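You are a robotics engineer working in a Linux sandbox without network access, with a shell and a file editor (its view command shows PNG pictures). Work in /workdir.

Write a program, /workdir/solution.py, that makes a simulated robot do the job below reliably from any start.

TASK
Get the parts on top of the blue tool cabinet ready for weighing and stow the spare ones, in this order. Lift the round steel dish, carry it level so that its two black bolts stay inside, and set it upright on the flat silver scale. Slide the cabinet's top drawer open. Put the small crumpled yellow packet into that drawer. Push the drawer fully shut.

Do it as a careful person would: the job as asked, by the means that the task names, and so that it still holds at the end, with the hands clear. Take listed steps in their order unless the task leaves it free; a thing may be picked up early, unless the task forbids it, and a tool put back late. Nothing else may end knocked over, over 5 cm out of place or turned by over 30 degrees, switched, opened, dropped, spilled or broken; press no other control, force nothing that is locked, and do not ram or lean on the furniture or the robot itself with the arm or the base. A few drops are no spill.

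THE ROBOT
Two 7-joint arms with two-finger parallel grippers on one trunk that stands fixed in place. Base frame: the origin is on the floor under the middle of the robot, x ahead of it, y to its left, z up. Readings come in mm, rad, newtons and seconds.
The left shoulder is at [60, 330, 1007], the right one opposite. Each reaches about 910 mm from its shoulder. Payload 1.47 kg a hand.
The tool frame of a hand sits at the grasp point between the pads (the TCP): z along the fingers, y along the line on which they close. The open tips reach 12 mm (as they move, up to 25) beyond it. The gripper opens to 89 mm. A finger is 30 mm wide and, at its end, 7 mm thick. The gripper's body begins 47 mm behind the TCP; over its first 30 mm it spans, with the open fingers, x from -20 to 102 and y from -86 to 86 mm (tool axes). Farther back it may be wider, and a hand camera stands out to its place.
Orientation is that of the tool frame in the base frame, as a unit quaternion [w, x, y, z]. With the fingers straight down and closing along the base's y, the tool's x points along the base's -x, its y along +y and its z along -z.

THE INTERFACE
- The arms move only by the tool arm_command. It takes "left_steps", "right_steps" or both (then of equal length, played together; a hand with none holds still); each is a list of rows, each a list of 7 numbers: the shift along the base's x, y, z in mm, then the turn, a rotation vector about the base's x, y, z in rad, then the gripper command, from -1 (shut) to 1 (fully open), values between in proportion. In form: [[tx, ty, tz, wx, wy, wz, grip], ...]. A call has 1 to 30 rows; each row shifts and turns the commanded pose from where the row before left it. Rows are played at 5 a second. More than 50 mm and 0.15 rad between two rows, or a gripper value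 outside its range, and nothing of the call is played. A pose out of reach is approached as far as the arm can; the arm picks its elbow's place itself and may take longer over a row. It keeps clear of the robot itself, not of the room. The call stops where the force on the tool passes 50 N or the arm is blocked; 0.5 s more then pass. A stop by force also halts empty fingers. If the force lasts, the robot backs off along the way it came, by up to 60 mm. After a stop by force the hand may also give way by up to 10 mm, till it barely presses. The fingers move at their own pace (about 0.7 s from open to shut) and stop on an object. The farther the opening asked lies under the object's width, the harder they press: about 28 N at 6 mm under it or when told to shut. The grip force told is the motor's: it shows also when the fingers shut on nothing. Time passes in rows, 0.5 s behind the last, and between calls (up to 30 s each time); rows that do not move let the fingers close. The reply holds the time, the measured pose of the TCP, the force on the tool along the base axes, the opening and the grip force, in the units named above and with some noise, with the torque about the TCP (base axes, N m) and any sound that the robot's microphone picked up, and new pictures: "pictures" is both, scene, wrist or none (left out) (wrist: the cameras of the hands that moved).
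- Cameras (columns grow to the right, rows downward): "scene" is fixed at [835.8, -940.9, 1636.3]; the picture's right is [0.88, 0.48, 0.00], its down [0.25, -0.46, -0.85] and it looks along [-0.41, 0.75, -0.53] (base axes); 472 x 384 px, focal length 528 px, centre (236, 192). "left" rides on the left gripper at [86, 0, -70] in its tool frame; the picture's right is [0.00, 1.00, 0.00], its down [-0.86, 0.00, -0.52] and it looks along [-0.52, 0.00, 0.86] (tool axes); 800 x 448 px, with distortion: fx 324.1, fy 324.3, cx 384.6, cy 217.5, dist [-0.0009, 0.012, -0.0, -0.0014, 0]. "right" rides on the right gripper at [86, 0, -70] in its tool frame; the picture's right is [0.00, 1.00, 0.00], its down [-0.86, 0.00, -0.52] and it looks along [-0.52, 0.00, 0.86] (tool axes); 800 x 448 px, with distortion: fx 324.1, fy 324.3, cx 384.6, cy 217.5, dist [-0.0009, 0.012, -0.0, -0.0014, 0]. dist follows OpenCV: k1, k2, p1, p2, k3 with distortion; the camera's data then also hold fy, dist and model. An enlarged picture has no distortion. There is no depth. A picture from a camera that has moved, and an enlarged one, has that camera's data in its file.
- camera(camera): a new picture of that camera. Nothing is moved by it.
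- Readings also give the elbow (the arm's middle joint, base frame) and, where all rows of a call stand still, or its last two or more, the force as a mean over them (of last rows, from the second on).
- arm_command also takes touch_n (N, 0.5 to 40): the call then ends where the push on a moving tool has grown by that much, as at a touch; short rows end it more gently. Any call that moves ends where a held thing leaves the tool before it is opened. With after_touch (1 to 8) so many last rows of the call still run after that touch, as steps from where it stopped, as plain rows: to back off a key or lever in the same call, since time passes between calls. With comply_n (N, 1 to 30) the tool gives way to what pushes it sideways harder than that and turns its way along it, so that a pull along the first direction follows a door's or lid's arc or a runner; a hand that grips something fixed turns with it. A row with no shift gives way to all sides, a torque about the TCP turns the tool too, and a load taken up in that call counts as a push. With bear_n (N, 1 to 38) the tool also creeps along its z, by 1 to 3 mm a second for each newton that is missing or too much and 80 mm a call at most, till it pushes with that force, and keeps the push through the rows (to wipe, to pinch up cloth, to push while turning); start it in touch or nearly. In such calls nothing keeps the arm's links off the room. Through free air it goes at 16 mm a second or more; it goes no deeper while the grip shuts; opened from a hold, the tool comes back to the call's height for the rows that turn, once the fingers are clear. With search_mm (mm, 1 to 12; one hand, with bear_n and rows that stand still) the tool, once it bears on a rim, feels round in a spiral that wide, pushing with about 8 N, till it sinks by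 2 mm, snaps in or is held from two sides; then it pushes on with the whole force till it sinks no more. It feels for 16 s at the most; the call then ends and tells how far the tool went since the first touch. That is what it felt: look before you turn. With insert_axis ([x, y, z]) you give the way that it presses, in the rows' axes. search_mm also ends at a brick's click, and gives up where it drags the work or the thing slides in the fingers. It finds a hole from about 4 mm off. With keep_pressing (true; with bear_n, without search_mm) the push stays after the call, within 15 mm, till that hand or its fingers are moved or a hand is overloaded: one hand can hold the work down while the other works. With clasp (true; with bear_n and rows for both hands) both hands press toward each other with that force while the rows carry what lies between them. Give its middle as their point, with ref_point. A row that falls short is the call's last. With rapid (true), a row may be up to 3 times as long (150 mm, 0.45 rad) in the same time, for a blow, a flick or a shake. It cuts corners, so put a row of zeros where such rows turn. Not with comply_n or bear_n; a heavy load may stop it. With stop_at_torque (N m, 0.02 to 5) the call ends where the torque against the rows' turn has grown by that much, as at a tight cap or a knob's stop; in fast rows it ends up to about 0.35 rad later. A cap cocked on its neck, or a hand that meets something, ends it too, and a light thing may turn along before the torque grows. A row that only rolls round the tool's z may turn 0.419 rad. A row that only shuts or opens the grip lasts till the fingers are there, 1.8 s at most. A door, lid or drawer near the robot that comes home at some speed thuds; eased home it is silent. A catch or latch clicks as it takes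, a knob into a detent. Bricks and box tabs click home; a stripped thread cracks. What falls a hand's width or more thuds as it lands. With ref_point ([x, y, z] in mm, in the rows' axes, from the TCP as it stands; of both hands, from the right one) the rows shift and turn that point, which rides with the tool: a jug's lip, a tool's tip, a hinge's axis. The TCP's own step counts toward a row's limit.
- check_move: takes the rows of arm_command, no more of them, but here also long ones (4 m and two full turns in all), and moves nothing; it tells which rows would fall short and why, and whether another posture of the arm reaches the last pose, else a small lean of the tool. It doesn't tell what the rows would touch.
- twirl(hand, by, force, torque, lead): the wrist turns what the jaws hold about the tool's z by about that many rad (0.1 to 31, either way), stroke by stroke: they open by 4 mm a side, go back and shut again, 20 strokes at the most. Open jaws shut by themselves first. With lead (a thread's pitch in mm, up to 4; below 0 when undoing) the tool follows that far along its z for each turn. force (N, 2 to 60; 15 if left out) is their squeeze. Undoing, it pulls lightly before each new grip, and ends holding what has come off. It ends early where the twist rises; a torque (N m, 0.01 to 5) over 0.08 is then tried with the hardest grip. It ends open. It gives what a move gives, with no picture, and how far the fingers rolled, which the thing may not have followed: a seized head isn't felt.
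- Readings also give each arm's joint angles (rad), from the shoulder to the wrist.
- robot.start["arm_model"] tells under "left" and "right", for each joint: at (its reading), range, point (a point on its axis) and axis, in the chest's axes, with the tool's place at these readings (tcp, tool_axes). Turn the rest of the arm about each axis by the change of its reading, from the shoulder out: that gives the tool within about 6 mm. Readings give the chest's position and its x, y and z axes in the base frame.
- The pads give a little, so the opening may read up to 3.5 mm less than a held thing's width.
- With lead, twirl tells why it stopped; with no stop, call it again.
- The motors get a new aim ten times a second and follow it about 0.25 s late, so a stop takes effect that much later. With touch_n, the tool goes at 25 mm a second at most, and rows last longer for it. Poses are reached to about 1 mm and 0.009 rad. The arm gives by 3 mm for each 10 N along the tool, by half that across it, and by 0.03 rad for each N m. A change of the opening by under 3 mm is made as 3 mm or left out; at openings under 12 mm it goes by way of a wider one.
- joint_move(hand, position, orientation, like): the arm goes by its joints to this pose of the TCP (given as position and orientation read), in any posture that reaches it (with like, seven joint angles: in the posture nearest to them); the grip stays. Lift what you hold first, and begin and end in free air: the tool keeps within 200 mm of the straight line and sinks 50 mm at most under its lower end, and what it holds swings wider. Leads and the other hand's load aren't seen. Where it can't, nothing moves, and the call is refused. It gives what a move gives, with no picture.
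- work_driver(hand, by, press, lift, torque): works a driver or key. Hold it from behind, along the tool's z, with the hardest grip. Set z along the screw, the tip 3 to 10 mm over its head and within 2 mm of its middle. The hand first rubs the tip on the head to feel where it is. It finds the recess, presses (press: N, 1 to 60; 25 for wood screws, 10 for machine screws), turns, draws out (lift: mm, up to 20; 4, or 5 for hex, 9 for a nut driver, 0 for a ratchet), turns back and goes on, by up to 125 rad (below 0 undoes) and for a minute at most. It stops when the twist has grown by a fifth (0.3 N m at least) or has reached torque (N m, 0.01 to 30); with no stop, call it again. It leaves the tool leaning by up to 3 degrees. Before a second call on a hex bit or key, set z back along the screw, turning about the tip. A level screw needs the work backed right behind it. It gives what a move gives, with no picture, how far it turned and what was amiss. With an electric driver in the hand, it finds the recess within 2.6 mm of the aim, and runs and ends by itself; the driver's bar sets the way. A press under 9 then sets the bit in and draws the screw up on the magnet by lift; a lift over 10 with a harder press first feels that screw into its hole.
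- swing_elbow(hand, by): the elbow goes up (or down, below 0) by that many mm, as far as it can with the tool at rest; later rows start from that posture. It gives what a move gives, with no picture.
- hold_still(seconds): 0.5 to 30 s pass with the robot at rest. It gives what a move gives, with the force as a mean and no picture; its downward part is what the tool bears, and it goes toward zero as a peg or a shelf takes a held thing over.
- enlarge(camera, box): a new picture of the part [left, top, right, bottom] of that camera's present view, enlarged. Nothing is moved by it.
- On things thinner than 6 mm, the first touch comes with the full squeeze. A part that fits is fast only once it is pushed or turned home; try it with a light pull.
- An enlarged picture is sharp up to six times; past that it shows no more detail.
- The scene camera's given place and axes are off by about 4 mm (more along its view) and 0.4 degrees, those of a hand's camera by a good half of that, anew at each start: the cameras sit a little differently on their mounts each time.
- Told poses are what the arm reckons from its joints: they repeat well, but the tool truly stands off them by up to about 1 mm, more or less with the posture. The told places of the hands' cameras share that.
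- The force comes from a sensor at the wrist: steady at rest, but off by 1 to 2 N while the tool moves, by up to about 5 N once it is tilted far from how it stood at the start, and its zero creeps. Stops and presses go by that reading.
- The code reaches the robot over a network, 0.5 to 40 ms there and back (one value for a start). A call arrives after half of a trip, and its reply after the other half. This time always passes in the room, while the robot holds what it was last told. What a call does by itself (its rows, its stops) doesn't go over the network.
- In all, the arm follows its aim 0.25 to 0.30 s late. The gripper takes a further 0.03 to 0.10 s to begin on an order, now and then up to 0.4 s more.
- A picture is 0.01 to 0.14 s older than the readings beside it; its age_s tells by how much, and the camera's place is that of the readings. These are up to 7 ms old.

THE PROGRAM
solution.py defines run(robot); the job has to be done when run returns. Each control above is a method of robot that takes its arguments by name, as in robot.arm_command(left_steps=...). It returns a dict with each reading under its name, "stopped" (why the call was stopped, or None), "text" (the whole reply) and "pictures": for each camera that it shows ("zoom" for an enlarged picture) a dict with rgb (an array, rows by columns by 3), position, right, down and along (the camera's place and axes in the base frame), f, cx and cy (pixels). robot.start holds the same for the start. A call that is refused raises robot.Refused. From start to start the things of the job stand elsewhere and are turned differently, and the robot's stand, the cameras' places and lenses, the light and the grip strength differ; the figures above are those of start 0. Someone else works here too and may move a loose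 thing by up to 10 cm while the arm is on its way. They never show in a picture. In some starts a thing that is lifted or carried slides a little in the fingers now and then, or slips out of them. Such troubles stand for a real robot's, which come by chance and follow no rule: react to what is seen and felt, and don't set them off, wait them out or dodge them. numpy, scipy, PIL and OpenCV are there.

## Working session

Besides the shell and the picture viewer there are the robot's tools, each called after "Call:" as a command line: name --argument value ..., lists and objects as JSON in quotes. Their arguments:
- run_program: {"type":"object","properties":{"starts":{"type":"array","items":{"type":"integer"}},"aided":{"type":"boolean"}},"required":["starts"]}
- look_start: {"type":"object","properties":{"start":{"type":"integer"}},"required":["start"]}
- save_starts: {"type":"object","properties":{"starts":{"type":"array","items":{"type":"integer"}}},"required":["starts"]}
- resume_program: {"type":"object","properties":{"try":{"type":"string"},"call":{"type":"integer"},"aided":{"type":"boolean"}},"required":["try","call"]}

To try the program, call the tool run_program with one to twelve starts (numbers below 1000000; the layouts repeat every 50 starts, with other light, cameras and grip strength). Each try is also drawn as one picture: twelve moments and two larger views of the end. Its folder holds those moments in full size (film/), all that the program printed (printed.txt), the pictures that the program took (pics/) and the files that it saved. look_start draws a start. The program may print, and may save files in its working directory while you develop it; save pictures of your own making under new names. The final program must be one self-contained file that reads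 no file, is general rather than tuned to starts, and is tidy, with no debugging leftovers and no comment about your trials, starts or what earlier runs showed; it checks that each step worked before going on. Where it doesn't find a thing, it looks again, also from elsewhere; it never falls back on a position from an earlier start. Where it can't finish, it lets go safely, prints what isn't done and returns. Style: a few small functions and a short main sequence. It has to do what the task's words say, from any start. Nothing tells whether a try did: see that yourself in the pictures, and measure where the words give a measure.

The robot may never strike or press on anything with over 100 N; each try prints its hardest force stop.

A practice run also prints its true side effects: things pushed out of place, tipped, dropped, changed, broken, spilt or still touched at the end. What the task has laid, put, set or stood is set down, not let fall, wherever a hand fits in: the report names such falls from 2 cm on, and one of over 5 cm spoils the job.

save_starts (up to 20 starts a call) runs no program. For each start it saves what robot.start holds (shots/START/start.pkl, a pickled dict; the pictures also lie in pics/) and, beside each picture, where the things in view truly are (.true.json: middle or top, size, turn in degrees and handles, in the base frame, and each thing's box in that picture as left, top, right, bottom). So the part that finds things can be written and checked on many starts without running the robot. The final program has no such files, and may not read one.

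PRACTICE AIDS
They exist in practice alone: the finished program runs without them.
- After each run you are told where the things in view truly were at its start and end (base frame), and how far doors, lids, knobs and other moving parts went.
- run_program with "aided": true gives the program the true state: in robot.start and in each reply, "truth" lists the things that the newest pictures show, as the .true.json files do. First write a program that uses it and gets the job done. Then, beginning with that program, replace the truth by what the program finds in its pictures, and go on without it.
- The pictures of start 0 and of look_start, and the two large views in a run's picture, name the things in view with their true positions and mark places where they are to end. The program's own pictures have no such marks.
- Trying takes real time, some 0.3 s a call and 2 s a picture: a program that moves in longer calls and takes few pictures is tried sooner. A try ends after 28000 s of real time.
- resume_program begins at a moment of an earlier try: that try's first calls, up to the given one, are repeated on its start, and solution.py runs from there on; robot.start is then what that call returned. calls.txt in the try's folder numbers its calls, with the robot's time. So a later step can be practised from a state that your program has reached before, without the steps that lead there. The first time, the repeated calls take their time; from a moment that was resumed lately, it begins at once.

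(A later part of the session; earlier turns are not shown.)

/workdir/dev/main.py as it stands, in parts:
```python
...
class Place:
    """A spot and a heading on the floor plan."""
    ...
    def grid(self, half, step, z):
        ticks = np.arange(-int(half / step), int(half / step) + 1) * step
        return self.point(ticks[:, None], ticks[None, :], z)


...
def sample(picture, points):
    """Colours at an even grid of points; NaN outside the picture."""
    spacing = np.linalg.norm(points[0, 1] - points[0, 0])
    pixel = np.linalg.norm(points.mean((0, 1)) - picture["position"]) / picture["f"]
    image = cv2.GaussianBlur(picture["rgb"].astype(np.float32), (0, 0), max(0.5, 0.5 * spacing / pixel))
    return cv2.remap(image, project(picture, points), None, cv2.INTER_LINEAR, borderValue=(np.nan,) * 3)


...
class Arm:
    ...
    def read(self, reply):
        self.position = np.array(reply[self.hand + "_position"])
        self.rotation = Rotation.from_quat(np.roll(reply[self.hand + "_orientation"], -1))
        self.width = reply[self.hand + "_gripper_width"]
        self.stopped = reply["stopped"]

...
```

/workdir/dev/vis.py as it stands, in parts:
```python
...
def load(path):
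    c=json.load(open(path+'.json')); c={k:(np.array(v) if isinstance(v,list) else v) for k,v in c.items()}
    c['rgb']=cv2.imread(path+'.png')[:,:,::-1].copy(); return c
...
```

```bash
cd /workdir && wc -l dev/main.py && cat dev/main.py
```

```text
639 dev/main.py
"""Set the steel dish on the scale, then stow the yellow packet in the cabinet's top drawer.

Lengths are in mm and angles in degrees. Places on the cabinet are given as (u, v): u runs from
the face of the shut drawer's pull into the cabinet, v from its middle to the left.
"""
from collections import namedtuple
from itertools import product

import cv2
import numpy as np
from scipy.spatial.transform import Rotation

# The things. An outline is a rounded box: (half length, half width, corner radius).
MAT, MAT_U, MAT_Z, RIM_Z = (222, 332, 0), 265, 960, 972
SCALE, SCALE_Z, PAN_U, BUTTON = (110, 85, 18), 978, -18, (86, 55)
DISH, DISH_HEIGHT, DISH_FLOOR, DISH_FLARE = (59, 59, 59), 34, 11, 19.5
PACKET_RADIUS, PACKET_HALF_HEIGHT = 23, 19
PULL_Z, PULL_DEPTH = 916, 33
DRAWER, DRAWER_WALL, DRAWER_FLOOR_Z, DRAWER_TOP_Z = (225, 290, 0), 18, 852, 931
WIDE_OPEN, OPEN_ENOUGH = 300, 150

# The robot.
FULL_OPENING, TIP, HALF_FINGER = 89, 25, 15
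WRIST_BEHIND, WRIST_ASIDE, WRIST_REACH, COLUMN_CLEARANCE = 247, 76, (230, 630), 66
UP = np.array([0.0, 0.0, 1.0])

Tray = namedtuple("Tray", "place outline top wall floor")


class Mishap(Exception):
    """A step did not go as planned."""


# ---------------------------------------------------------------- geometry

class Place:
    """A spot and a heading on the floor plan."""

    def __init__(self, spot, yaw=0.0):
        c, s = np.cos(np.radians(yaw)), np.sin(np.radians(yaw))
        self.origin, self.yaw = np.array([spot[0], spot[1], 0.0]), yaw
        self.ahead, self.left = np.array([c, s, 0.0]), np.array([-s, c, 0.0])

    def point(self, u, v, z):
        u, v, z = (np.asarray(a, float)[..., None] for a in (u, v, z))
        return self.origin + u * self.ahead + v * self.left + z * UP

    def local(self, points):
        return (points - self.origin) @ self.ahead, (points - self.origin) @ self.left

    def outside(self, outline, points):
        """Signed distance of points from an outline that lies here."""
        u, v = self.local(points)
        a, b = np.abs(u) - outline[0] + outline[2], np.abs(v) - outline[1] + outline[2]
        return np.hypot(np.maximum(a, 0), np.maximum(b, 0)) + np.minimum(np.maximum(a, b), 0) - outline[2]

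    def grid(self, half, step, z):
        ticks = np.arange(-int(half / step), int(half / step) + 1) * step
        return self.point(ticks[:, None], ticks[None, :], z)


def gap(a, b):
    """Level distance between two points."""
    return np.hypot(a[0] - b[0], a[1] - b[1])


def bearing(a, b):
    return np.degrees(np.arctan2(b[1] - a[1], b[0] - a[0]))


def aim(yaw, pitch=0, spin=0, roll=0):
    """Fingers down with the camera toward yaw; spun about them, then leant to the left and ahead."""
    lean = Rotation.from_euler("ZYX", [yaw, -pitch, roll], degrees=True)
    return lean * Rotation.from_euler("ZX", [spin, 180], degrees=True)


def surface(trays, points, margin):
    """Height of what lies under the points, with all things widened by the margin."""
    height = np.zeros(points.shape[:-1])
    for tray in trays:
        distance = tray.place.outside(tray.outline, points)
        level = np.where(distance < -tray.wall - margin, tray.floor, tray.top)
        height = np.maximum(height, np.where(distance < margin, level, 0))
    return height


def gripper_points(opening):
    """Corners of the fingers, links, body, camera and wrist in the tool frame."""
    pad = opening / 2
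    corners = [(x, y, z) for x in (-16, 0, 16) for y in (pad, pad + 7) for z in (TIP, 5, -14)]
    corners += [(x, y, z) for x in (-9, 9) for y, z in ((pad + 13, 17), (pad + 18, -20), (pad + 48, -45))]
    corners += [(x, y, -47) for x in (-22, 28) for y in (0, 25, 51)]
    corners += [(-57, 17, -80), (-57, 17, -118), (95, 12, -64), (108, 12, -82)]
    corners += [(x, y, z) for x in (-42, 42) for y in (0, 42) for z in (-150, -200, -250)]
    return np.vstack([corners, np.multiply(corners, (1, -1, 1))])


def rise_needed(trays, position, rotation, opening):
    """By how much the gripper has to be raised to come in along its fingers without a touch."""
    corners = gripper_points(opening)
    points = position + rotation.apply(np.vstack([corners - back * UP for back in (0, 20, 40, 60)]))
    return max(0.0, (surface(trays, points, 5) + 3 - points[:, 2]).max())


# ---------------------------------------------------------------- seeing

def project(picture, points):
    """Pixels at which the points appear; far off the picture for those out of view."""
    rays = points - picture["position"]
    depth = np.maximum(rays @ picture["along"], 1e-3)
    x, y = (np.clip(rays @ picture[axis] / depth, -2, 2) for axis in ("right", "down"))
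    k1, k2, p1, p2, k3 = picture.get("dist", np.zeros(5))
    r = x * x + y * y
    gain = 1 + r * (k1 + r * (k2 + r * k3))
    column = picture["f"] * (x * gain + 2 * p1 * x * y + p2 * (r + 2 * x * x))
    row = picture.get("fy", picture["f"]) * (y * gain + p1 * (r + 2 * y * y) + 2 * p2 * x * y)
    return np.stack([picture["cx"] + column, picture["cy"] + row], -1).astype(np.float32) - 0.5


def sample(picture, points):
    """Colours at an even grid of points; NaN outside the picture."""
    spacing = np.linalg.norm(points[0, 1] - points[0, 0])
    pixel = np.linalg.norm(points.mean((0, 1)) - picture["position"]) / picture["f"]
    image = cv2.GaussianBlur(picture["rgb"].astype(np.float32), (0, 0), max(0.5, 0.5 * spacing / pixel))
    return cv2.remap(image, project(picture, points), None, cv2.INTER_LINEAR, borderValue=(np.nan,) * 3)


def edge_field(picture, points):
    """Direction of rising brightness as complex numbers, of length near 1 at a clear edge."""
    along, across = np.gradient(np.log(sample(picture, points)[..., 2] + 15))
    slope = np.nan_to_num(along + 1j * across)
    return slope / np.hypot(np.abs(slope), 0.06)


def find_outline(pictures, outline, z, inside, guess, spread, swing, steps):
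    """Fit a level outline that is "dark", "bright" or "either" inside, from coarse to fine.

    Returns its place and the share of it that the pictures' edges bear out.
    """
    size = np.hypot(*outline[:2])
    power, sign = {"dark": (1, 1), "bright": (1, -1), "either": (2, 1)}[inside]
    for step in steps:
        spots = Place(guess.origin).grid(spread, step, 0)
        patch = Place((0, 0)).grid(size + 3 * step, step, 0)
        area = Place(guess.origin).grid((len(spots) // 2 + len(patch) // 2 + 0.5) * step, step, z)
        field = np.mean([edge_field(picture, area) ** power for picture in pictures], 0)
        turn, fits = np.degrees(step / size), []
        for yaw in guess.yaw + turn * np.arange(-int(swing / turn), int(swing / turn) + 1):
            distance = Place((0, 0), yaw).outside(outline, patch)
            along, across = np.gradient(distance, step)
            weight = np.exp(-(distance / step) ** 2)
            model = sign * (along + 1j * across) ** power * weight / weight.sum()
            pair = (np.dstack([a.real, a.imag]).astype(np.float32) for a in (field, model))
            _, score, _, (column, row) = cv2.minMaxLoc(cv2.matchTemplate(*pair, cv2.TM_CCORR))
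            fits.append((score, Place(spots[row, column], yaw)))
        score, guess = max(fits, key=lambda fit: fit[0])
        spread, swing = 3 * step, min(swing, 3 * turn)
    return guess, score


def find_mat(pictures, guess, spread, swing, steps):
    """The cabinet's place, from the dark mat inside the rim of its top."""
    middle = Place(guess.point(MAT_U, 0, 0), guess.yaw)
    mat, score = find_outline(pictures, MAT, MAT_Z, "dark", middle, spread, swing, steps)
    return Place(mat.point(-MAT_U, 0, 0), mat.yaw), score


def find_scale(picture, guess, spread):
    """The scale's place, heading toward the end with the dark button, or None."""
    scale, score = find_outline([picture], SCALE, SCALE_Z, "bright", guess, spread, 90, (4, 1.5))
    ends = [Place(scale.origin, scale.yaw + turn) for turn in (0, 180)]
    shades = [sample(picture, Place(end.point(*BUTTON, 0)).grid(10, 2, SCALE_Z)).mean() for end in ends]
    return ends[int(shades[1] < 0.8 * shades[0])] if score > 0.4 else None


def find_dish(picture, near, spread, levels):
    """The middle of the dish's foot, which stands at one of the given heights, or None."""
    steps = (3, 1) if spread > 30 else (1,)
    fits = [(*find_outline([picture], DISH, z + DISH_HEIGHT, "either", Place(near), spread, 0, steps), z)
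            for z in levels]
    place, score, z = max(fits, key=lambda fit: fit[1])
    return place.point(0, 0, z) if score > 0.25 else None


def find_bolts(picture, dish):
    """Points, 1 mm apart, at which something black lies on the floor of the dish."""
    points = Place(dish).grid(46, 1, dish[2] + DISH_FLOOR + 6)
    shade = sample(picture, points).mean(-1)
    floor = Place(dish).outside((46, 46, 46), points) < 0
    return points[floor & (shade < 0.4 * np.nanpercentile(shade[floor], 70))]


def yellow_blob(picture, points):
    """Middle and area of the largest yellow patch on a grid of points."""
    red, green, blue = np.moveaxis(sample(picture, points), -1, 0)
    yellow = (green > 0.76 * red) & (red > 0.76 * green) & (blue < 0.45 * green) & (green > 30)
    _, labels = cv2.connectedComponents(yellow.astype(np.uint8))
    counts = np.bincount(labels.ravel(), minlength=2)[1:]
    if not counts.any():
        return None, 0
    spacing = np.linalg.norm(points[0, 1] - points[0, 0])
    return points[labels == 1 + counts.argmax()].mean(0), counts.max() * spacing ** 2


def find_packet(picture, near, spread, trays):
    """The middle of the packet, where the line of sight to it first meets a surface, or None."""
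    seen, area = yellow_blob(picture, Place(near).grid(spread, 2, near[2]))
    if area < 0.3 * np.pi * PACKET_RADIUS ** 2:
        return None
    ray = seen - picture["position"]
    heights = np.arange(SCALE_Z + DISH_HEIGHT, DRAWER_FLOOR_Z - 1, -1.0) + PACKET_HALF_HEIGHT
    points = seen + np.outer(heights - seen[2], ray / ray[2])
    floors = [tray._replace(top=tray.floor) for tray in trays]
    resting = heights - PACKET_HALF_HEIGHT <= surface(floors, points, 0)
    return points[resting.argmax()] if resting.any() else None


def find_drawer(picture, cabinet):
    """How far the top drawer stands out, from where its blue front begins behind the pull, or None."""
    u = np.arange(-370.0, 70.0)
    red, _, blue = np.moveaxis(sample(picture, cabinet.point(u[:, None], np.arange(-120.0, 121.0), 928)), -1, 0)
    painted = (blue > 1.5 * red + 8).mean(1) > 0.4
    strip = np.convolve(painted, np.ones(5), "valid") == 5
    return PULL_DEPTH - u[strip.argmax()] if strip.any() else None


# ---------------------------------------------------------------- moving

class Arm:
    def __init__(self, robot, hand):
        self.robot, self.hand, self.side = robot, hand, 1 if hand == "left" else -1
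        self.shoulder = np.add(robot.start["chest position"], robot.start["arm_model"][hand]["point"][0])
        self.grip, self.parked = 1.0, False
        self.read(robot.start)

    def read(self, reply):
        self.position = np.array(reply[self.hand + "_position"])
        self.rotation = Rotation.from_quat(np.roll(reply[self.hand + "_orientation"], -1))
        self.width = reply[self.hand + "_gripper_width"]
        self.stopped = reply["stopped"]

    def look(self):
        return self.robot.camera(camera=self.hand)["pictures"][self.hand]

    def reaches(self, position, rotation):
        """Whether the wrist is neither too near the shoulder nor too far from it in this pose."""
        x, y, z = rotation.inv().apply(position - self.shoulder)
        return WRIST_REACH[0] < np.hypot(z - WRIST_BEHIND, np.hypot(x, y) - WRIST_ASIDE) < WRIST_REACH[1]

    def can_follow(self, poses):
        """Whether the arm can go straight from pose to pose without meeting the robot."""
        path = [(self.position, self.rotation), *poses]
        rows = [self.row(b[0] - a[0], (b[1] * a[1].inv()).as_rotvec()) for a, b in zip(path, path[1:])]
        return "fall short" not in self.robot.check_move(**{self.hand + "_steps": rows})["text"]

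    def row(self, shift, turn):
        return [float(value) for value in (*shift, *turn, self.grip)]

    def shift(self, shift, turn=(0, 0, 0), speed=200, touch=None):
        """Shift and turn evenly, at most until the push has grown by touch newtons."""
        count = int(max(np.linalg.norm(shift) / (speed / 5), np.linalg.norm(turn) / 0.1)) + 1
        rows = [self.row(np.divide(shift, count), np.divide(turn, count))] * count
        guard = {"touch_n": touch} if touch else {}
        for first in range(0, count, 30):
            self.read(self.robot.arm_command(**{self.hand + "_steps": rows[first:first + 30]}, **guard))
            if self.stopped:
                return

    def go(self, position, rotation=None, speed=200, touch=None):
        """Move straight to a pose, and make sure of having got there."""
        rotation = self.rotation if rotation is None else rotation
        self.shift(position - self.position, (rotation * self.rotation.inv()).as_rotvec(), speed, touch)
        if np.linalg.norm(position - self.position) > 6 or (rotation * self.rotation.inv()).magnitude() > 0.08:
            raise Mishap(f"the {self.hand} hand did not arrive ({self.stopped or 'out of reach'})")

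    def open_to(self, width):
        self.grip = 2 * width / FULL_OPENING - 1
        self.shift(np.zeros(3))

    def back_off(self, distance):
        self.shift(-distance * self.rotation.apply(UP), speed=100)

    def swing_to(self, position, rotation):
        """Go through free air to a pose, in a plain posture with every joint far from its limits."""
        like = [float(-self.side * np.radians(bearing(self.shoulder, position))), -0.3, 0, 1.5, 0, 1.5, 0]
        self.read(self.robot.joint_move(hand=self.hand, position=position.tolist(), like=like,
                                        orientation=np.roll(rotation.as_quat(), 1).tolist()))
        self.parked = False
        if self.stopped:
            raise Mishap(f"the {self.hand} arm was stopped ({self.stopped})")

    def rise(self):
        """Lift the hand clear of all that is on the cabinet, drawing it in where the arm is stretched."""
        if self.position[2] < 1120:
            inward = max(0, gap(self.position, self.shoulder) - 600) / 2
            toward = Place(self.position, bearing(self.position, self.shoulder))
            self.shift(toward.point(inward, 0, 1140) - self.position)

    def park(self):
        if not self.parked:
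            self.rise()
            outward = Place(self.shoulder, 60 * self.side)
            self.swing_to(outward.point(330, 0, 1220), aim(outward.yaw))
            self.parked = True

    def set_down(self, drop, opening):
        """Lower what is held until it touches, at most by drop, then open and back off."""
        self.shift(-drop * UP, speed=20, touch=2.5)
        self.open_to(opening)
        self.back_off(65)

    def let_go(self):
        """End whatever the hand was doing without dropping or dragging anything."""
        holding = self.grip == -1 and self.width > 2
        upright = self.rotation.apply(UP)[2] < -0.3
        if holding:
            self.set_down(180 if upright else 0, min(self.width + 20, FULL_OPENING))
        elif self.position[2] < 1050:
            self.back_off(45)
        self.rise()


# ---------------------------------------------------------------- the job

class Job:
    """The two arms and what is known of the cabinet and the things on it."""

    def __init__(self, robot):
        self.robot = robot
        self.arms = [Arm(robot, hand) for hand in ("left", "right")]
        self.cabinet = self.scale = self.dish = self.bolts = self.packet = None
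        self.drawer = 0.0

    def nearest(self, point):
        return min(self.arms, key=lambda arm: gap(arm.shoulder, point))

    def use(self, arm):
        """Make this the working arm; the other one keeps out of its way."""
        for other in self.arms:
            if other is not arm:
                other.park()
        self.arm = arm
        arm.rise()
        return arm

    def ready(self, arm):
        """Bring an arm to a raised pose in front of the cabinet, from which all its moves begin."""
        toward = Place(arm.shoulder, bearing(arm.shoulder, self.cabinet.origin))
        self.use(arm).swing_to(toward.point(380, 0, 1200), aim(toward.yaw, 15))
        return arm

    def view(self, v=0, pitch=50):
        """A picture from high above the cabinet's front."""
        arm = self.use(self.nearest(self.cabinet.origin))
        arm.swing_to(self.cabinet.point(-50, v, 1300), aim(self.cabinet.yaw, pitch))
        if arm.grip < 1:
            arm.open_to(FULL_OPENING)
        return arm.look()

    def trays(self, dish=True):
        """The top, the drawer, the scale and the dish, each as a floor inside a wall."""
        top = Place(self.cabinet.point(MAT_U, 0, 0), self.cabinet.yaw)
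        drawer = Place(self.cabinet.point(PULL_DEPTH + DRAWER[0] - self.drawer, 0, 0), self.cabinet.yaw)
        trays = [Tray(top, (MAT[0] + 9, MAT[1] + 8, 0), RIM_Z, 8, MAT_Z),
                 Tray(drawer, DRAWER, DRAWER_TOP_Z, DRAWER_WALL, DRAWER_FLOOR_Z),
                 Tray(self.scale, SCALE, SCALE_Z, 0, SCALE_Z)]
        if dish:
            trays.append(Tray(Place(self.dish), DISH, self.dish[2] + DISH_HEIGHT, 12, self.dish[2] + DISH_FLOOR))
        return trays

    def pan(self):
        return self.scale.point(PAN_U, 0, SCALE_Z)

    def drawer_room(self):
        """How far the drawer may come out before its pull nears an arm's column."""
        return min(WIDE_OPEN, *(-self.cabinet.local(arm.shoulder)[0] - COLUMN_CLEARANCE for arm in self.arms))

    def drawer_lane(self, arm):
        """The v at which this arm, pointing down, works easily along the drawer's whole travel."""
        v = self.cabinet.local(arm.shoulder)[1]
        return float(np.clip(v - np.sign(v) * 340, -170, 170))


def find_cabinet(job):
    """Place the cabinet roughly by all cameras, then closely from above."""
    pictures = list(job.robot.start["pictures"].values())
    for _ in range(3):
        job.cabinet, _ = find_mat(pictures, Place((380, 0)), 700, 75, (10,))
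        picture = job.view()
        job.cabinet, score = find_mat([picture], job.cabinet, 150, 10, (5, 1.5))
        if score > 0.4:
            return
        pictures = [picture, job.robot.camera(camera="scene")["pictures"]["scene"]]
    raise Mishap("the cabinet was not found")


def survey(job, with_packet=False):
    """Find the scale, the dish with its bolts and, if asked, the packet; look from elsewhere if need be."""
    middle = Place(job.cabinet.point(MAT_U, 0, 0), job.cabinet.yaw)
    for v, pitch in ((0, 50), (0, 31), (130, 45), (-130, 45)):
        picture = job.view(v, pitch)
        job.scale = find_scale(picture, middle, 320)
        job.dish = find_dish(picture, middle.origin, 320, (MAT_Z, SCALE_Z))
        if job.scale is None or job.dish is None:
            continue
        job.bolts = find_bolts(picture, job.dish)
        if not with_packet:
            return
        job.packet = find_packet(picture, job.cabinet.point(100, 0, MAT_Z), 430, job.trays())
        if job.packet is not None:
            return
    raise Mishap("the scale, the dish or the packet is not to be seen")


def measure_drawer(job):
    for v in (0, 100, -100):
        travel = find_drawer(job.view(v, 31), job.cabinet)
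        if travel is not None:
            job.drawer = travel
            return travel
    raise Mishap("the drawer's front is not to be seen")


def rim_grips(job):
    """Ways to pinch the dish's wall along its flare, most upright first: (arm, TCP from the dish, rotation)."""
    arms = sorted(job.arms, key=lambda arm: gap(arm.shoulder, job.dish) + gap(arm.shoulder, job.pan()))
    for roll, arm, turn in product((0, 20, 35, 50), arms, (0, -20, -40, -60, -80, 20)):
        inward = Place((0, 0), bearing(arm.shoulder, job.dish) + turn)
        rotation = aim(inward.yaw, DISH_FLARE, 90, roll)
        beyond = (10 - HALF_FINGER * np.sin(np.radians(roll))) / np.cos(np.radians(roll))
        offset = inward.point(-53.3, 0, DISH_FLOOR + 13.5) - (TIP - beyond) * rotation.apply(UP)
        u, v = inward.local(job.bolts - job.dish)
        if (np.count_nonzero((u < -28) & (np.abs(v) < 19)) < 15
                and rise_needed(job.trays(dish=False), job.dish + offset, rotation, 24) < 3
                and all(arm.reaches(spot + offset + 35 * UP, rotation) for spot in (job.dish, job.pan()))):
            yield arm, offset, rotation


def weigh_dish(job):
    """Pinch the dish's wall, carry it low and level to the scale's pan and set it down."""
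    arm, offset, rotation = next(rim_grips(job), (None,) * 3)
    if arm is None:
        raise Mishap("no hand can carry the dish to the scale")
    job.ready(arm).open_to(24)
    dish = job.dish
    for back, speed, touch, leeway in ((60, 200, None, 15), (0, 25, 4, 6)):
        arm.go(dish + offset - back * rotation.apply(UP), rotation, speed, touch)
        seen = find_dish(arm.look(), dish, 25, [dish[2]])
        if seen is None or gap(seen, dish) > leeway:
            raise Mishap("the dish is no longer where it was")
        if back:
            dish = seen
            arm.go(dish + offset - 35 * rotation.apply(UP), rotation)
    arm.open_to(0)
    if not 2 < arm.width < 12:
        raise Mishap("the fingers missed the dish's wall")
    arm.shift((SCALE_Z + 15 - dish[2]) * UP, speed=40)
    arm.go(job.pan() + offset + 15 * UP, speed=60)
    if arm.width < 2:
        raise Mishap("the dish slipped out")
    arm.set_down(18, 24)


def dish_is_weighed(job):
    survey(job)
    return job.dish[2] == SCALE_Z and gap(job.dish, job.pan()) < 18


def pull_drawer(job):
    """Pinch the pull from the front, one finger above and one below, and draw it out."""
    cabinet = job.cabinet
    arm = job.ready(max(job.arms, key=lambda arm: gap(arm.shoulder, cabinet.origin)))
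    between = np.mean([cabinet.local(each.shoulder)[1] for each in job.arms])
    rotation = aim(cabinet.yaw - 15 * arm.side, 90, -90 * arm.side)
    slanted = aim(cabinet.yaw - 15 * arm.side, 45, -90 * arm.side)
    goal = min(job.drawer_room(), 165)
    for aside in (40, 0, 80, -40, -80, -120):
        v = np.clip(between - aside * arm.side, -200, 200)
        way_in = [(cabinet.point(-job.drawer - 80, v, 1080), slanted),
                  (cabinet.point(-job.drawer - 65, v, PULL_Z), rotation)]
        way_out = [(cabinet.point(-goal - 50, v, PULL_Z), rotation), (cabinet.point(-goal - 50, v, 1140), slanted)]
        if arm.can_follow(way_in + way_out):
            break
    else:
        raise Mishap("no hand can reach the drawer's pull")
    arm.open_to(45)
    for pose in way_in:
        arm.go(*pose)
    arm.go(cabinet.point(-job.drawer - 15, v, PULL_Z), speed=100)
    arm.shift(35 * cabinet.ahead, speed=15, touch=4)
    print("touch", cabinet.local(arm.position), arm.position)
    arm.shift(-5 * cabinet.ahead)
    arm.open_to(0)
    if not 18 < arm.width < 30:
        raise Mishap("the fingers missed the drawer's pull")
    arm.shift(-15 * cabinet.ahead, speed=20)
    arm.shift(-(goal - job.drawer - 15) * cabinet.ahead, speed=60)
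    if arm.width < 18:
        raise Mishap("the fingers slid off the drawer's pull")
    arm.open_to(45)
    for pose in way_out:
        arm.go(*pose)


def widen_drawer(job):
    """Hook the shut fingers behind the drawer's front from above and draw it on."""
    cabinet, arm = job.cabinet, job.ready(job.nearest(job.packet))
    v, hooked = job.drawer_lane(arm), PULL_DEPTH + DRAWER_WALL + HALF_FINGER
    arm.open_to(0)
    arm.go(cabinet.point(hooked + 20 - job.drawer, v, 1000), aim(cabinet.yaw))
    arm.go(cabinet.point(hooked + 20 - job.drawer, v, DRAWER_TOP_Z), touch=4)
    arm.go(cabinet.point(hooked - job.drawer_room(), v, DRAWER_TOP_Z), touch=15)
    arm.shift(15 * cabinet.ahead)


def open_drawer(job):
    (pull_drawer if job.drawer < 100 else widen_drawer)(job)


def drawer_is_open(job):
    return measure_drawer(job) > max(job.drawer_room() - 30, OPEN_ENOUGH - 10)


def packet_grip(job, arm):
    """The pose that gets the fingers deepest round the packet without touching anything: (TCP, rotation)."""
    trays, toward, grips = job.trays(), bearing(arm.shoulder, job.packet), []
    for pitch, turn, spin in product((0, 15, 30, 45, 60), (0, -20, 20, -40, 40), range(-75, 76, 15)):
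        rotation = aim(toward + turn, pitch, spin)
        position = job.packet - 12 * rotation.apply(UP)
        if abs(turn + spin) <= 100 and arm.reaches(position + 35 * UP, rotation):
            rise = rise_needed(trays, position, rotation, 72)
            grips.append((rise + 0.1 * pitch + 0.02 * (abs(turn) + abs(spin)), position + rise * UP, rotation))
    if not grips:
        raise Mishap("the packet is out of reach")
    return min(grips, key=lambda grip: grip[0])[1:]


def low_route(job, arm, goal):
    """Two waypoints to the open drawer round the dish, and the height of what they lead over."""
    cabinet, routes = job.cabinet, []
    for v in range(-240, 241, 20):
        turns = [cabinet.point(u, v, 0) for u in (cabinet.local(arm.position)[0], -10)]
        path = [arm.position * (1, 1, 0), *turns, goal * (1, 1, 0)]
        legs = [np.linspace(a, b, 25) for a, b in zip(path, path[1:])]
        height = surface(job.trays(), np.vstack(legs), 48).max()
        if arm.reaches(turns[0] + (height + 45) * UP, arm.rotation):
            routes.append((20 * height + sum(gap(leg[0], leg[-1]) for leg in legs), turns, height))
    if not routes:
        raise Mishap("there is no way from the packet to the drawer")
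    return min(routes, key=lambda route: route[0])[1:]


def stow_packet(job):
    """Pick the packet up and set it down on the drawer's floor, just behind its front."""
    cabinet, arm = job.cabinet, job.ready(job.nearest(job.packet))
    position, rotation = packet_grip(job, arm)
    arm.open_to(72)
    arm.go(position - 70 * rotation.apply(UP), rotation)
    seen = find_packet(arm.look(), job.packet, 90, job.trays())
    if seen is None or gap(seen, job.packet) > 15:
        raise Mishap("the packet is no longer where it was")
    position += seen - job.packet
    arm.go(position - 45 * rotation.apply(UP), rotation)
    arm.go(position, rotation, touch=3)
    arm.open_to(0)
    if not 25 < arm.width < 64:
        raise Mishap("the fingers missed the packet")
    hang = position[2] - seen[2] + PACKET_RADIUS
    spot = cabinet.point(PULL_DEPTH + DRAWER_WALL + 48 - job.drawer, job.drawer_lane(arm), 0)
    turns, height = low_route(job, arm, spot)
    level, lowering = (height + hang + 10) * UP, aim(cabinet.yaw, 18)
    for point, rotation in ((position * (1, 1, 0) + level, None), (turns[0] + level, None),
                            (turns[1] + level, lowering), (spot + level, lowering),
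                            (spot + (DRAWER_FLOOR_Z + hang + 20) * UP, lowering)):
        arm.go(point, rotation, speed=100)
        if arm.width < 25:
            raise Mishap("the packet slipped out")
    arm.shift(-32 * UP, speed=20, touch=2.5)
    arm.open_to(min(arm.width + 20, FULL_OPENING))
    arm.rise()


def packet_is_stowed(job):
    survey(job, with_packet=True)
    return job.packet[2] < DRAWER_TOP_Z


def shut_drawer(job):
    """Push on the pull with the shut fingertips, leaning in as the cabinet nears, and ease it home."""
    cabinet, arm = job.cabinet, job.ready(job.nearest(job.packet))
    v = job.drawer_lane(arm)

    def pushing(travel, height=PULL_Z - 3):
        rotation = aim(cabinet.yaw, np.interp(travel, (30, 330), (35, 0)))
        return cabinet.point(-travel, v, height) - rotation.apply((HALF_FINGER, 0, TIP)), rotation

    arm.open_to(0)
    arm.go(*pushing(job.drawer + 20, 980))
    arm.go(*pushing(job.drawer + 20), touch=4)
    if job.drawer > 30:
        arm.go(*pushing(30), touch=20)
    arm.shift(pushing(-15)[0] - arm.position, speed=15, touch=30)
    print("home", cabinet.local(arm.position + arm.rotation.apply((HALF_FINGER, 0, TIP))), arm.stopped)
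    arm.shift(-30 * cabinet.ahead, speed=100)


def drawer_is_shut(job):
    return measure_drawer(job) < 8


def carry_out(job, step, is_done, tries=6):
    """Do a step until a fresh look shows that it has worked."""
    for _ in range(tries):
        if is_done(job):
            return
        try:
            step(job)
        except Mishap as mishap:
            print(f"Trying again: {mishap}.")
            job.arm.let_go()
    if not is_done(job):
        raise Mishap(f"{tries} tries were not enough")


def run(robot):
    job = Job(robot)
    try:
        find_cabinet(job)
        carry_out(job, weigh_dish, dish_is_weighed)
        survey(job, with_packet=True)
        carry_out(job, open_drawer, drawer_is_open)
        carry_out(job, stow_packet, packet_is_stowed)
        carry_out(job, shut_drawer, drawer_is_shut)
    except (Mishap, robot.Refused) as mishap:
        print(f"Not done: {mishap}.")
        job.arm.let_go()
    for arm in job.arms:
        arm.park()
```

```bash
cd /workdir && cat dev/harness.py && cat dev/vis.py && cat dev/kin.py && ls dev runs
```

```text
# ---- development harness: logs every call
_run = run
class _Proxy:
    def __init__(self, robot):
        self._r = robot; self.start = robot.start; self.Refused = robot.Refused; self.n = 0
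    def __getattr__(self, name):
        f = getattr(self._r, name)
        def call(**kw):
            import sys
            r = f(**kw); self.n += 1
            fr = sys._getframe(1); names = []
            while fr and fr.f_code.co_name != 'run':
                names.append(fr.f_code.co_name); fr = fr.f_back
            hand = kw.get('hand') or ('left' if 'left_steps' in kw else 'right' if 'right_steps' in kw else None)
            s = f"#{self.n} {'<'.join(names[:3])} "
            if hand and hand + '_position' in r:
                s += f"{hand[0]} t{r['time']} {r[hand+'_position']} F{r[hand+'_contact_force']} M{r[hand+'_moment']} w{r[hand+'_gripper_width']} q{[round(x,1) for x in r[hand+'_joint angles']]}"
                known = ('time', 'left_', 'right_', 'chest', hand + ' joints allow')
                extra = [l for l in r['text'].split('\n') if not l.startswith(known)]
                if extra: s += ' !! ' + ' | '.join(extra)[:200]
            elif name == 'check_move': s += r['text'][:200]
            if name == 'camera' and 'truth' in r:
                s += ' '.join(f"{t['name'][:11]}:{t.get('now', t.get('centre'))}{'/%d' % t['tilt'] if t.get('tilt') else ''}" for t in r['truth'] if t['name'] in ('steel parts dish', 'parts packet', 'bench scale', 'top tool cabinet drawer'))
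            print('  ', s)
            return r
        return call
def _wrap(name):
    f = globals()[name]
    def g(*a, **k):
        r = f(*a, **k)
        def show(x):
            if isinstance(x, Place): return f"Place({x.origin[:2].round(1)},{x.yaw:.2f})"
            if isinstance(x, tuple): return '(' + ', '.join(map(show, x)) + ')'
            if isinstance(x, np.ndarray): return str(x.round(1)) if x.size < 7 else f'n={len(x)}'
            if isinstance(x, Rotation): return 'z' + str(x.apply(UP).round(2)) + ' x' + str(x.apply((1, 0, 0)).round(2))
            if isinstance(x, float): return f'{x:.2f}'
            return str(x)
        print('     =', name, show(r))
        return r
    globals()[name] = g
for _n in ('find_outline', 'find_mat', 'find_scale', 'find_dish', 'find_bolts', 'find_packet', 'find_drawer', 'packet_grip'):
    if _n in globals(): _wrap(_n)
def run(robot):
    _run(_Proxy(robot))
import numpy as np, cv2, pickle, json
def project(c,P):
    d=np.asarray(P,float)-np.asarray(c['position'])
    z=d@np.asarray(c['along']); x=d@np.asarray(c['right'])/z; y=d@np.asarray(c['down'])/z
    k1,k2,p1,p2,k3=c.get('dist',np.zeros(5))
    r=x*x+y*y; g=1+r*(k1+r*(k2+r*k3))
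    u=x*g+2*p1*x*y+p2*(r+2*x*x); v=y*g+p1*(r+2*y*y)+2*p2*x*y
    return np.stack([c['cx']+c['f']*u,c['cy']+c.get('fy',c['f'])*v],-1),z
def ray(c,uv):
    K=np.array([[c['f'],0,c['cx']],[0,c.get('fy',c['f']),c['cy']],[0,0,1.]])
    n=cv2.undistortPoints(np.array(uv,float).reshape(-1,1,2),K,np.array(c.get('dist',np.zeros(5)),float)).reshape(-1,2)
    return n[:,:1]*np.asarray(c['right'])+n[:,1:]*np.asarray(c['down'])+np.asarray(c['along'])
def hit(c,uv,z,ax=2):
    r=ray(c,uv); p=np.asarray(c['position']); return p+r*((z-p[ax])/r[:,ax])[:,None]
def load(path):
    c=json.load(open(path+'.json')); c={k:(np.array(v) if isinstance(v,list) else v) for k,v in c.items()}
    c['rgb']=cv2.imread(path+'.png')[:,:,::-1].copy(); return c
def truth(s):
    th={}
    for c in ('scene','left','right'):
        for t in json.load(open(f'/workdir/shots/{s}/pics/000_{c}.true.json'))['things']: th[t['name']]=t
    return th
def cabframe(th):
    t=th['top tool cabinet drawer']; n=-np.array(t['axis']); n/=np.linalg.norm(n)
    h=np.array(t['handles'][0]); h[2]=0
    return h,n,np.array([-n[1],n[0],0])
def rect(c,o,n,m,z,ur,vr,res):
    u,v=np.meshgrid(np.arange(*ur,res),np.arange(*vr,res),indexing='ij')
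    P=o+u[...,None]*n+v[...,None]*m; P[...,2]=z
    uv,d=project(c,P); uv[d<1]=-10
    return cv2.remap(np.ascontiguousarray(c['rgb']),uv[...,0].astype('f4'),uv[...,1].astype('f4'),1)
import numpy as np, pickle
from scipy.spatial.transform import Rotation as Rot
class Arm:
    def __init__(s,start,hand):
        m=start['arm_model'][hand]; o=np.array(start['chest position'])
        s.q0=np.array(m['at']); s.lim=np.array(m['range']); s.pt=np.array(m['point'])+o
        s.ax=np.array(m['axis']); s.ax/=np.linalg.norm(s.ax,axis=1)[:,None]
        s.tcp=np.array(m['tcp'])+o; s.R=np.array(m['tool_axes']).T
    def fk(s,q):
        R=np.eye(3); t=np.zeros(3); P=[];A=[]
        Rs=Rot.from_rotvec(s.ax*(q-s.q0)[:,None]).as_matrix()
        for i in range(7):
            P.append(R@s.pt[i]+t); A.append(R@s.ax[i])
            t=t+R@(s.pt[i]-Rs[i]@s.pt[i]); R=R@Rs[i]
        return R@s.tcp+t,R@s.R,np.array(P),np.array(A)
    def ik(s,p,R,q,it=80):
        q=np.array(q,float)
        for _ in range(it):
            t,Rt,P,A=s.fk(q)
            e=np.r_[(p-t)/300,Rot.from_matrix(R@Rt.T).as_rotvec()]
            if np.linalg.norm(e)<1e-3: break
            J=np.vstack([np.cross(A,t-P).T/300,A.T])
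            dq=J.T@np.linalg.solve(J@J.T+1e-3*np.eye(6),e)
            dq*=min(1,0.3/np.abs(dq).max())
            q=np.clip(q+dq,s.lim[:,0],s.lim[:,1])
        return q,np.linalg.norm(e)*300
dev:
ex1.py
ex2.py
ex3.py
ex4.py
harness.py
kin.py
lib.py
main.py
t_coarse.py
vis.py

runs:
003_start0
004_start0
005_start0
006_start8
```

```bash
cd /workdir && cat dev/main.py dev/harness.py > solution.py && python -c "import ast;ast.parse(open('solution.py').read())"
```

```text
(no output)
```

Call:
run_program --starts '[0]' --aided true

```text
start 0: the program ran to its end; ended at 119 s after 78 calls; force stops 0; side effects: none; picture: runs/007_start0/film.png
truly, at the start (base frame, mm): steel parts dish middle [676.0, -180.0, 977.0], turned 90.0 degrees; bench scale pan top [638.0, 30.0, 978.0], turned 90.0 degrees; top tool cabinet drawer middle [669.0, -100.0, 872.0], slid to 0.0 (shut 0.0, open 375.0); parts packet middle [585.0, 159.0, 979.0], turned 92.0 degrees; bench scale middle [656.0, 30.0, 969.0], turned 90.0 degrees; black bolt middle [665.0, -192.0, 978.0], turned 92.0 degrees; black bolt middle [676.0, -167.0, 978.0], turned 92.0 degrees
truly, at the end (base frame, mm): steel parts dish middle [676.0, -180.0, 977.0], turned 90.0 degrees; bench scale pan top [638.0, 30.0, 978.0], turned 90.0 degrees; top tool cabinet drawer middle [669.0, -100.0, 872.0], slid to 0.0 (shut 0.0, open 375.0); parts packet middle [585.0, 159.0, 979.0], turned 92.0 degrees
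truly, parts that move: top tool cabinet drawer slides from 0 (shut) to 375 (open) mm: 0 at the start, 0 to 0 on the way, 0 at the end; second tool cabinet drawer slides from 0 (shut) to 375 (open) mm: 0 at the start, 0 to 0 on the way, 0 at the end; bench scale tare button slides from 0 (shut) to 2 (open) mm: -0 at the start, -0 to -0 on the way, -0 at the end; third tool cabinet drawer slides from 0 (shut) to 375 (open) mm: 0 at the start, 0 to 0 on the way, 0 at the end; fourth tool cabinet drawer slides from 0 (shut) to 375 (open) mm: 0 at the start, 0 to 0 on the way, 0 at the end
,0.00), 0.83)
     = find_dish [ 666.  -176.5  978. ]
     = find_bolts n=798
   #66 swing_to<ready<weigh_dish r t101.0 [396.8, -154.2, 1199.7] F[0.2, -0.1, -0.3] M[0.01, 0.02, 0.01] w88.3 q[0.2, -0.5, 0.2, 1.9, 0.1, 1.5, -0.1]
   #67 shift<open_to<weigh_dish r t102.3 [396.9, -154.3, 1200.1] F[0.2, -0.3, -0.1] M[0.04, 0.03, 0.02] w24.4 q[0.2, -0.5, 0.2, 1.9, 0.1, 1.5, -0.1]
   #68 shift<go<weigh_dish r t105.7 [590.3, -197.3, 1072.5] F[0.1, -0.5, 0.1] M[0.05, 0.01, 0.04] w24.4 q[0.2, -0.0, 0.0, 1.9, 0.0, 0.9, -1.6]
   #69 look<weigh_dish<carry_out steel parts:[676.0, -180.0, 977.0] top tool ca:0.0 parts packe:[585.0, 159.0, 979.0] bench scale:[656.0, 30.0, 969.0]
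     = find_outline (Place([ 659.  -164.5],0.00), 0.27)
     = find_dish [ 659.  -164.5  978. ]
   #70 shift<go<weigh_dish r t106.5 [590.7, -181.0, 1051.1] F[-0.5, -0.3, 0.4] M[0.02, -0.05, 0.02] w24.4 q[0.3, -0.0, 0.0, 1.9, -0.0, 0.9, -1.5]
   #71 shift<go<weigh_dish r t108.6 [602.9, -178.5, 1015.5] F[-0.1, -0.3, 0.3] M[0.04, -0.02, 0.02] w24.4 q[0.3, 0.0, 0.0, 2.0, -0.0, 0.8, -1.5]
   #72 look<weigh_dish<carry_out steel parts:[676.0, -180.0, 977.0] top tool ca:0.0 parts packe:[585.0, 159.0, 979.0] bench scale:[656.0, 30.0, 969.0]
     = find_outline (Place([ 647.  -174.5],0.00), 0.25)
     = find_dish None
Trying again: the dish is no longer where it was.
   #73 shift<back_off<let_go r t109.8 [588.6, -181.9, 1057.2] F[0.2, -0.2, -0.1] M[0.02, 0.02, 0.02] w24.4 q[0.2, -0.0, 0.0, 1.9, -0.0, 0.9, -1.5]
   #74 shift<rise<let_go r t111.0 [588.2, -182.4, 1140.3] F[0.3, -0.2, -0.3] M[0.03, 0.03, 0.02] w24.4 q[0.2, -0.0, 0.0, 1.7, -0.0, 1.2, -1.6]
   #75 swing_to<view<survey r t114.0 [451.4, -99.3, 1300.1] F[0.3, -0.2, 0.1] M[0.02, 0.04, 0.04] w24.4 q[-0.0, -0.6, 0.5, 1.9, -0.2, 1.0, 0.6]
   #76 shift<open_to<view r t115.2 [451.8, -99.3, 1300.1] F[0.1, 0.0, 0.0] M[-0.01, 0.01, 0.0] w88.8 q[-0.0, -0.6, 0.5, 1.9, -0.2, 1.0, 0.6]
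   #77 look<view<survey steel parts:[676.0, -180.0, 977.0] top tool ca:0.0 parts packe:[585.0, 159.0, 979.0] bench scale:[656.0, 30.0, 969.0]
     = find_outline (Place([655.   29.5],0.22), 0.94)
     = find_scale Place([655.   29.5],0.22)
     = find_outline (Place([ 676.  -182.5],0.00), 0.70)
     = find_outline (Place([ 666.  -176.5],0.00), 0.81)
     = find_dish [ 666.  -176.5  978. ]
     = find_bolts n=805
Not done: 6 tries were not enough.
   #78 swing_to<park r t119.1 [225.8, -615.4, 1220.2] F[0.3, 0.0, 0.0] M[-0.01, 0.05, 0.0] w88.8 q[-1.1, -0.4, 0.0, 1.7, 0.0, 1.8, -0.0]
```

```bash
cd /workdir && head -30 runs/007_start0/printed.txt | cut -c1-230; ls runs/007_start0/pics | head -30
```

```text
     = find_outline (Place([775. -90.],0.00), 0.51)
     = find_mat (Place([510. -90.],0.00), 0.51)
   #1 swing_to<park<use l t4.6 [224.4, 616.1, 1219.9] F[0.2, 0.2, -0.2] M[-0.01, 0.03, -0.01] w88.8 q[-1.1, -0.4, 0.0, 1.7, 0.0, 1.8, -0.0]
   #2 swing_to<view<find_cabinet r t8.7 [460.3, -90.0, 1299.9] F[-0.3, -0.2, -0.1] M[0.0, -0.04, 0.01] w88.8 q[0.0, -0.5, 0.5, 1.9, -0.2, 1.0, 0.6]
   #3 look<view<find_cabinet steel parts:[676.0, -180.0, 977.0] top tool ca:0.0 parts packe:[585.0, 159.0, 979.0] bench scale:[656.0, 30.0, 969.0]
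     = find_outline (Place([767.  -98.5],0.22), 0.76)
     = find_mat (Place([502.  -99.5],0.22), 0.76)
   #4 swing_to<view<survey r t11.9 [451.7, -99.3, 1299.7] F[-0.4, 0.5, 0.1] M[-0.04, -0.01, -0.04] w88.8 q[-0.0, -0.6, 0.5, 1.9, -0.2, 1.0, 0.6]
   #5 look<view<survey steel parts:[676.0, -180.0, 977.0] top tool ca:0.0 parts packe:[585.0, 159.0, 979.0] bench scale:[656.0, 30.0, 969.0]
     = find_outline (Place([655.   29.5],0.22), 0.94)
     = find_scale Place([655.   29.5],0.22)
     = find_outline (Place([ 677.  -182.5],0.00), 0.70)
     = find_outline (Place([ 666.  -176.5],0.00), 0.83)
     = find_dish [ 666.  -176.5  978. ]
     = find_bolts n=828
   #6 swing_to<ready<weigh_dish r t14.9 [397.0, -154.2, 1199.6] F[0.1, 0.0, 0.0] M[0.0, 0.02, 0.0] w88.8 q[0.1, -0.5, 0.2, 1.9, 0.1, 1.5, -0.1]
   #7 shift<open_to<weigh_dish r t16.0 [397.0, -154.3, 1199.7] F[0.1, -0.1, 0.1] M[0.0, 0.0, 0.0] w24.0 q[0.1, -0.5, 0.2, 1.9, 0.1, 1.5, -0.1]
   #8 shift<go<weigh_dish r t19.5 [590.2, -196.7, 1074.2] F[0.1, 0.0, -0.3] M[0.0, 0.0, 0.0] w24.0 q[0.2, -0.0, 0.0, 1.9, 0.0, 1.0, -1.6]
   #9 look<weigh_dish<carry_out steel parts:[676.0, -180.0, 977.0] top tool ca:0.0 parts packe:[585.0, 159.0, 979.0] bench scale:[656.0, 30.0, 969.0]
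     = find_outline (Place([ 660.  -163.5],0.00), 0.26)
     = find_dish [ 660.  -163.5  978. ]
   #10 shift<go<weigh_dish r t20.3 [592.6, -180.7, 1050.2] F[0.3, -0.2, 0.0] M[0.02, 0.03, 0.0] w24.0 q[0.2, -0.0, 0.0, 1.9, -0.0, 0.9, -1.5]
   #11 shift<go<weigh_dish r t22.4 [603.1, -176.6, 1015.9] F[0.0, -0.5, -0.2] M[0.06, 0.01, 0.01] w24.0 q[0.2, 0.1, 0.0, 2.0, -0.0, 0.8, -1.5]
   #12 look<weigh_dish<carry_out steel parts:[676.0, -180.0, 977.0] top tool ca:0.0 parts packe:[585.0, 159.0, 979.0] bench scale:[656.0, 30.0, 969.0]
     = find_outline (Place([ 647.  -173.5],0.00), 0.24)
     = find_dish None
Trying again: the dish is no longer where it was.
   #13 shift<back_off<let_go r t23.7 [588.9, -180.5, 1058.4] F[-0.2, -0.3, -0.2] M[0.05, -0.04, 0.0] w24.0 q[0.2, -0.0, 0.0, 1.9, -0.0, 0.9, -1.5]
   #14 shift<rise<let_go r t24.8 [588.7, -180.9, 1139.3] F[0.2, 0.1, -0.2] M[-0.01, 0.01, 0.0] w24.0 q[0.2, -0.0, 0.0, 1.7, -0.0, 1.1, -1.5]
   #15 swing_to<view<survey r t27.9 [451.7, -100.0, 1300.3] F[0.0, 0.0, -0.3] M[-0.01, -0.04, -0.01] w24.0 q[-0.0, -0.6, 0.5, 1.9, -0.2, 1.0, 0.6]
000_left.json
000_left.png
000_right.json
000_right.png
000_scene.json
000_scene.png
004_right.json
004_right.png
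006_right.json
006_right.png
011_right.json
011_right.png
015_right.json
015_right.png
021_right.json
021_right.png
026_right.json
026_right.png
030_right.json
030_right.png
036_right.json
036_right.png
041_right.json
041_right.png
045_right.json
045_right.png
051_right.json
051_right.png
056_right.json
056_right.png
```

```bash
cd /workdir && cat > /tmp/a.py <<'E'
import sys; sys.path.insert(0,'dev')
from main import *
import vis
ims=[]
for n in ('006','011','015'):
    p=vis.load(f'runs/007_start0/pics/{n}_right')
    g=Place((676,-180)).grid(90,0.4,994)
    im=np.nan_to_num(sample(p,g)).astype(np.uint8).copy()
    c=len(im)//2
    cv2.circle(im,(c,c),int(59/0.4),(255,0,0),1)
    ims.append(im[::-1,::-1])
a=np.hstack(ims)
b=vis.load('runs/007_start0/pics/006_right')['rgb']; c=vis.load('runs/007_start0/pics/011_right')['rgb']
b=np.hstack([b,c]); b=cv2.resize(b,(a.shape[1],int(b.shape[0]*a.shape[1]/b.shape[1])))
cv2.imwrite('/tmp/a.png',np.vstack([a,b])[:,:,::-1])
E
python /tmp/a.py
```

```text
(no output)
```

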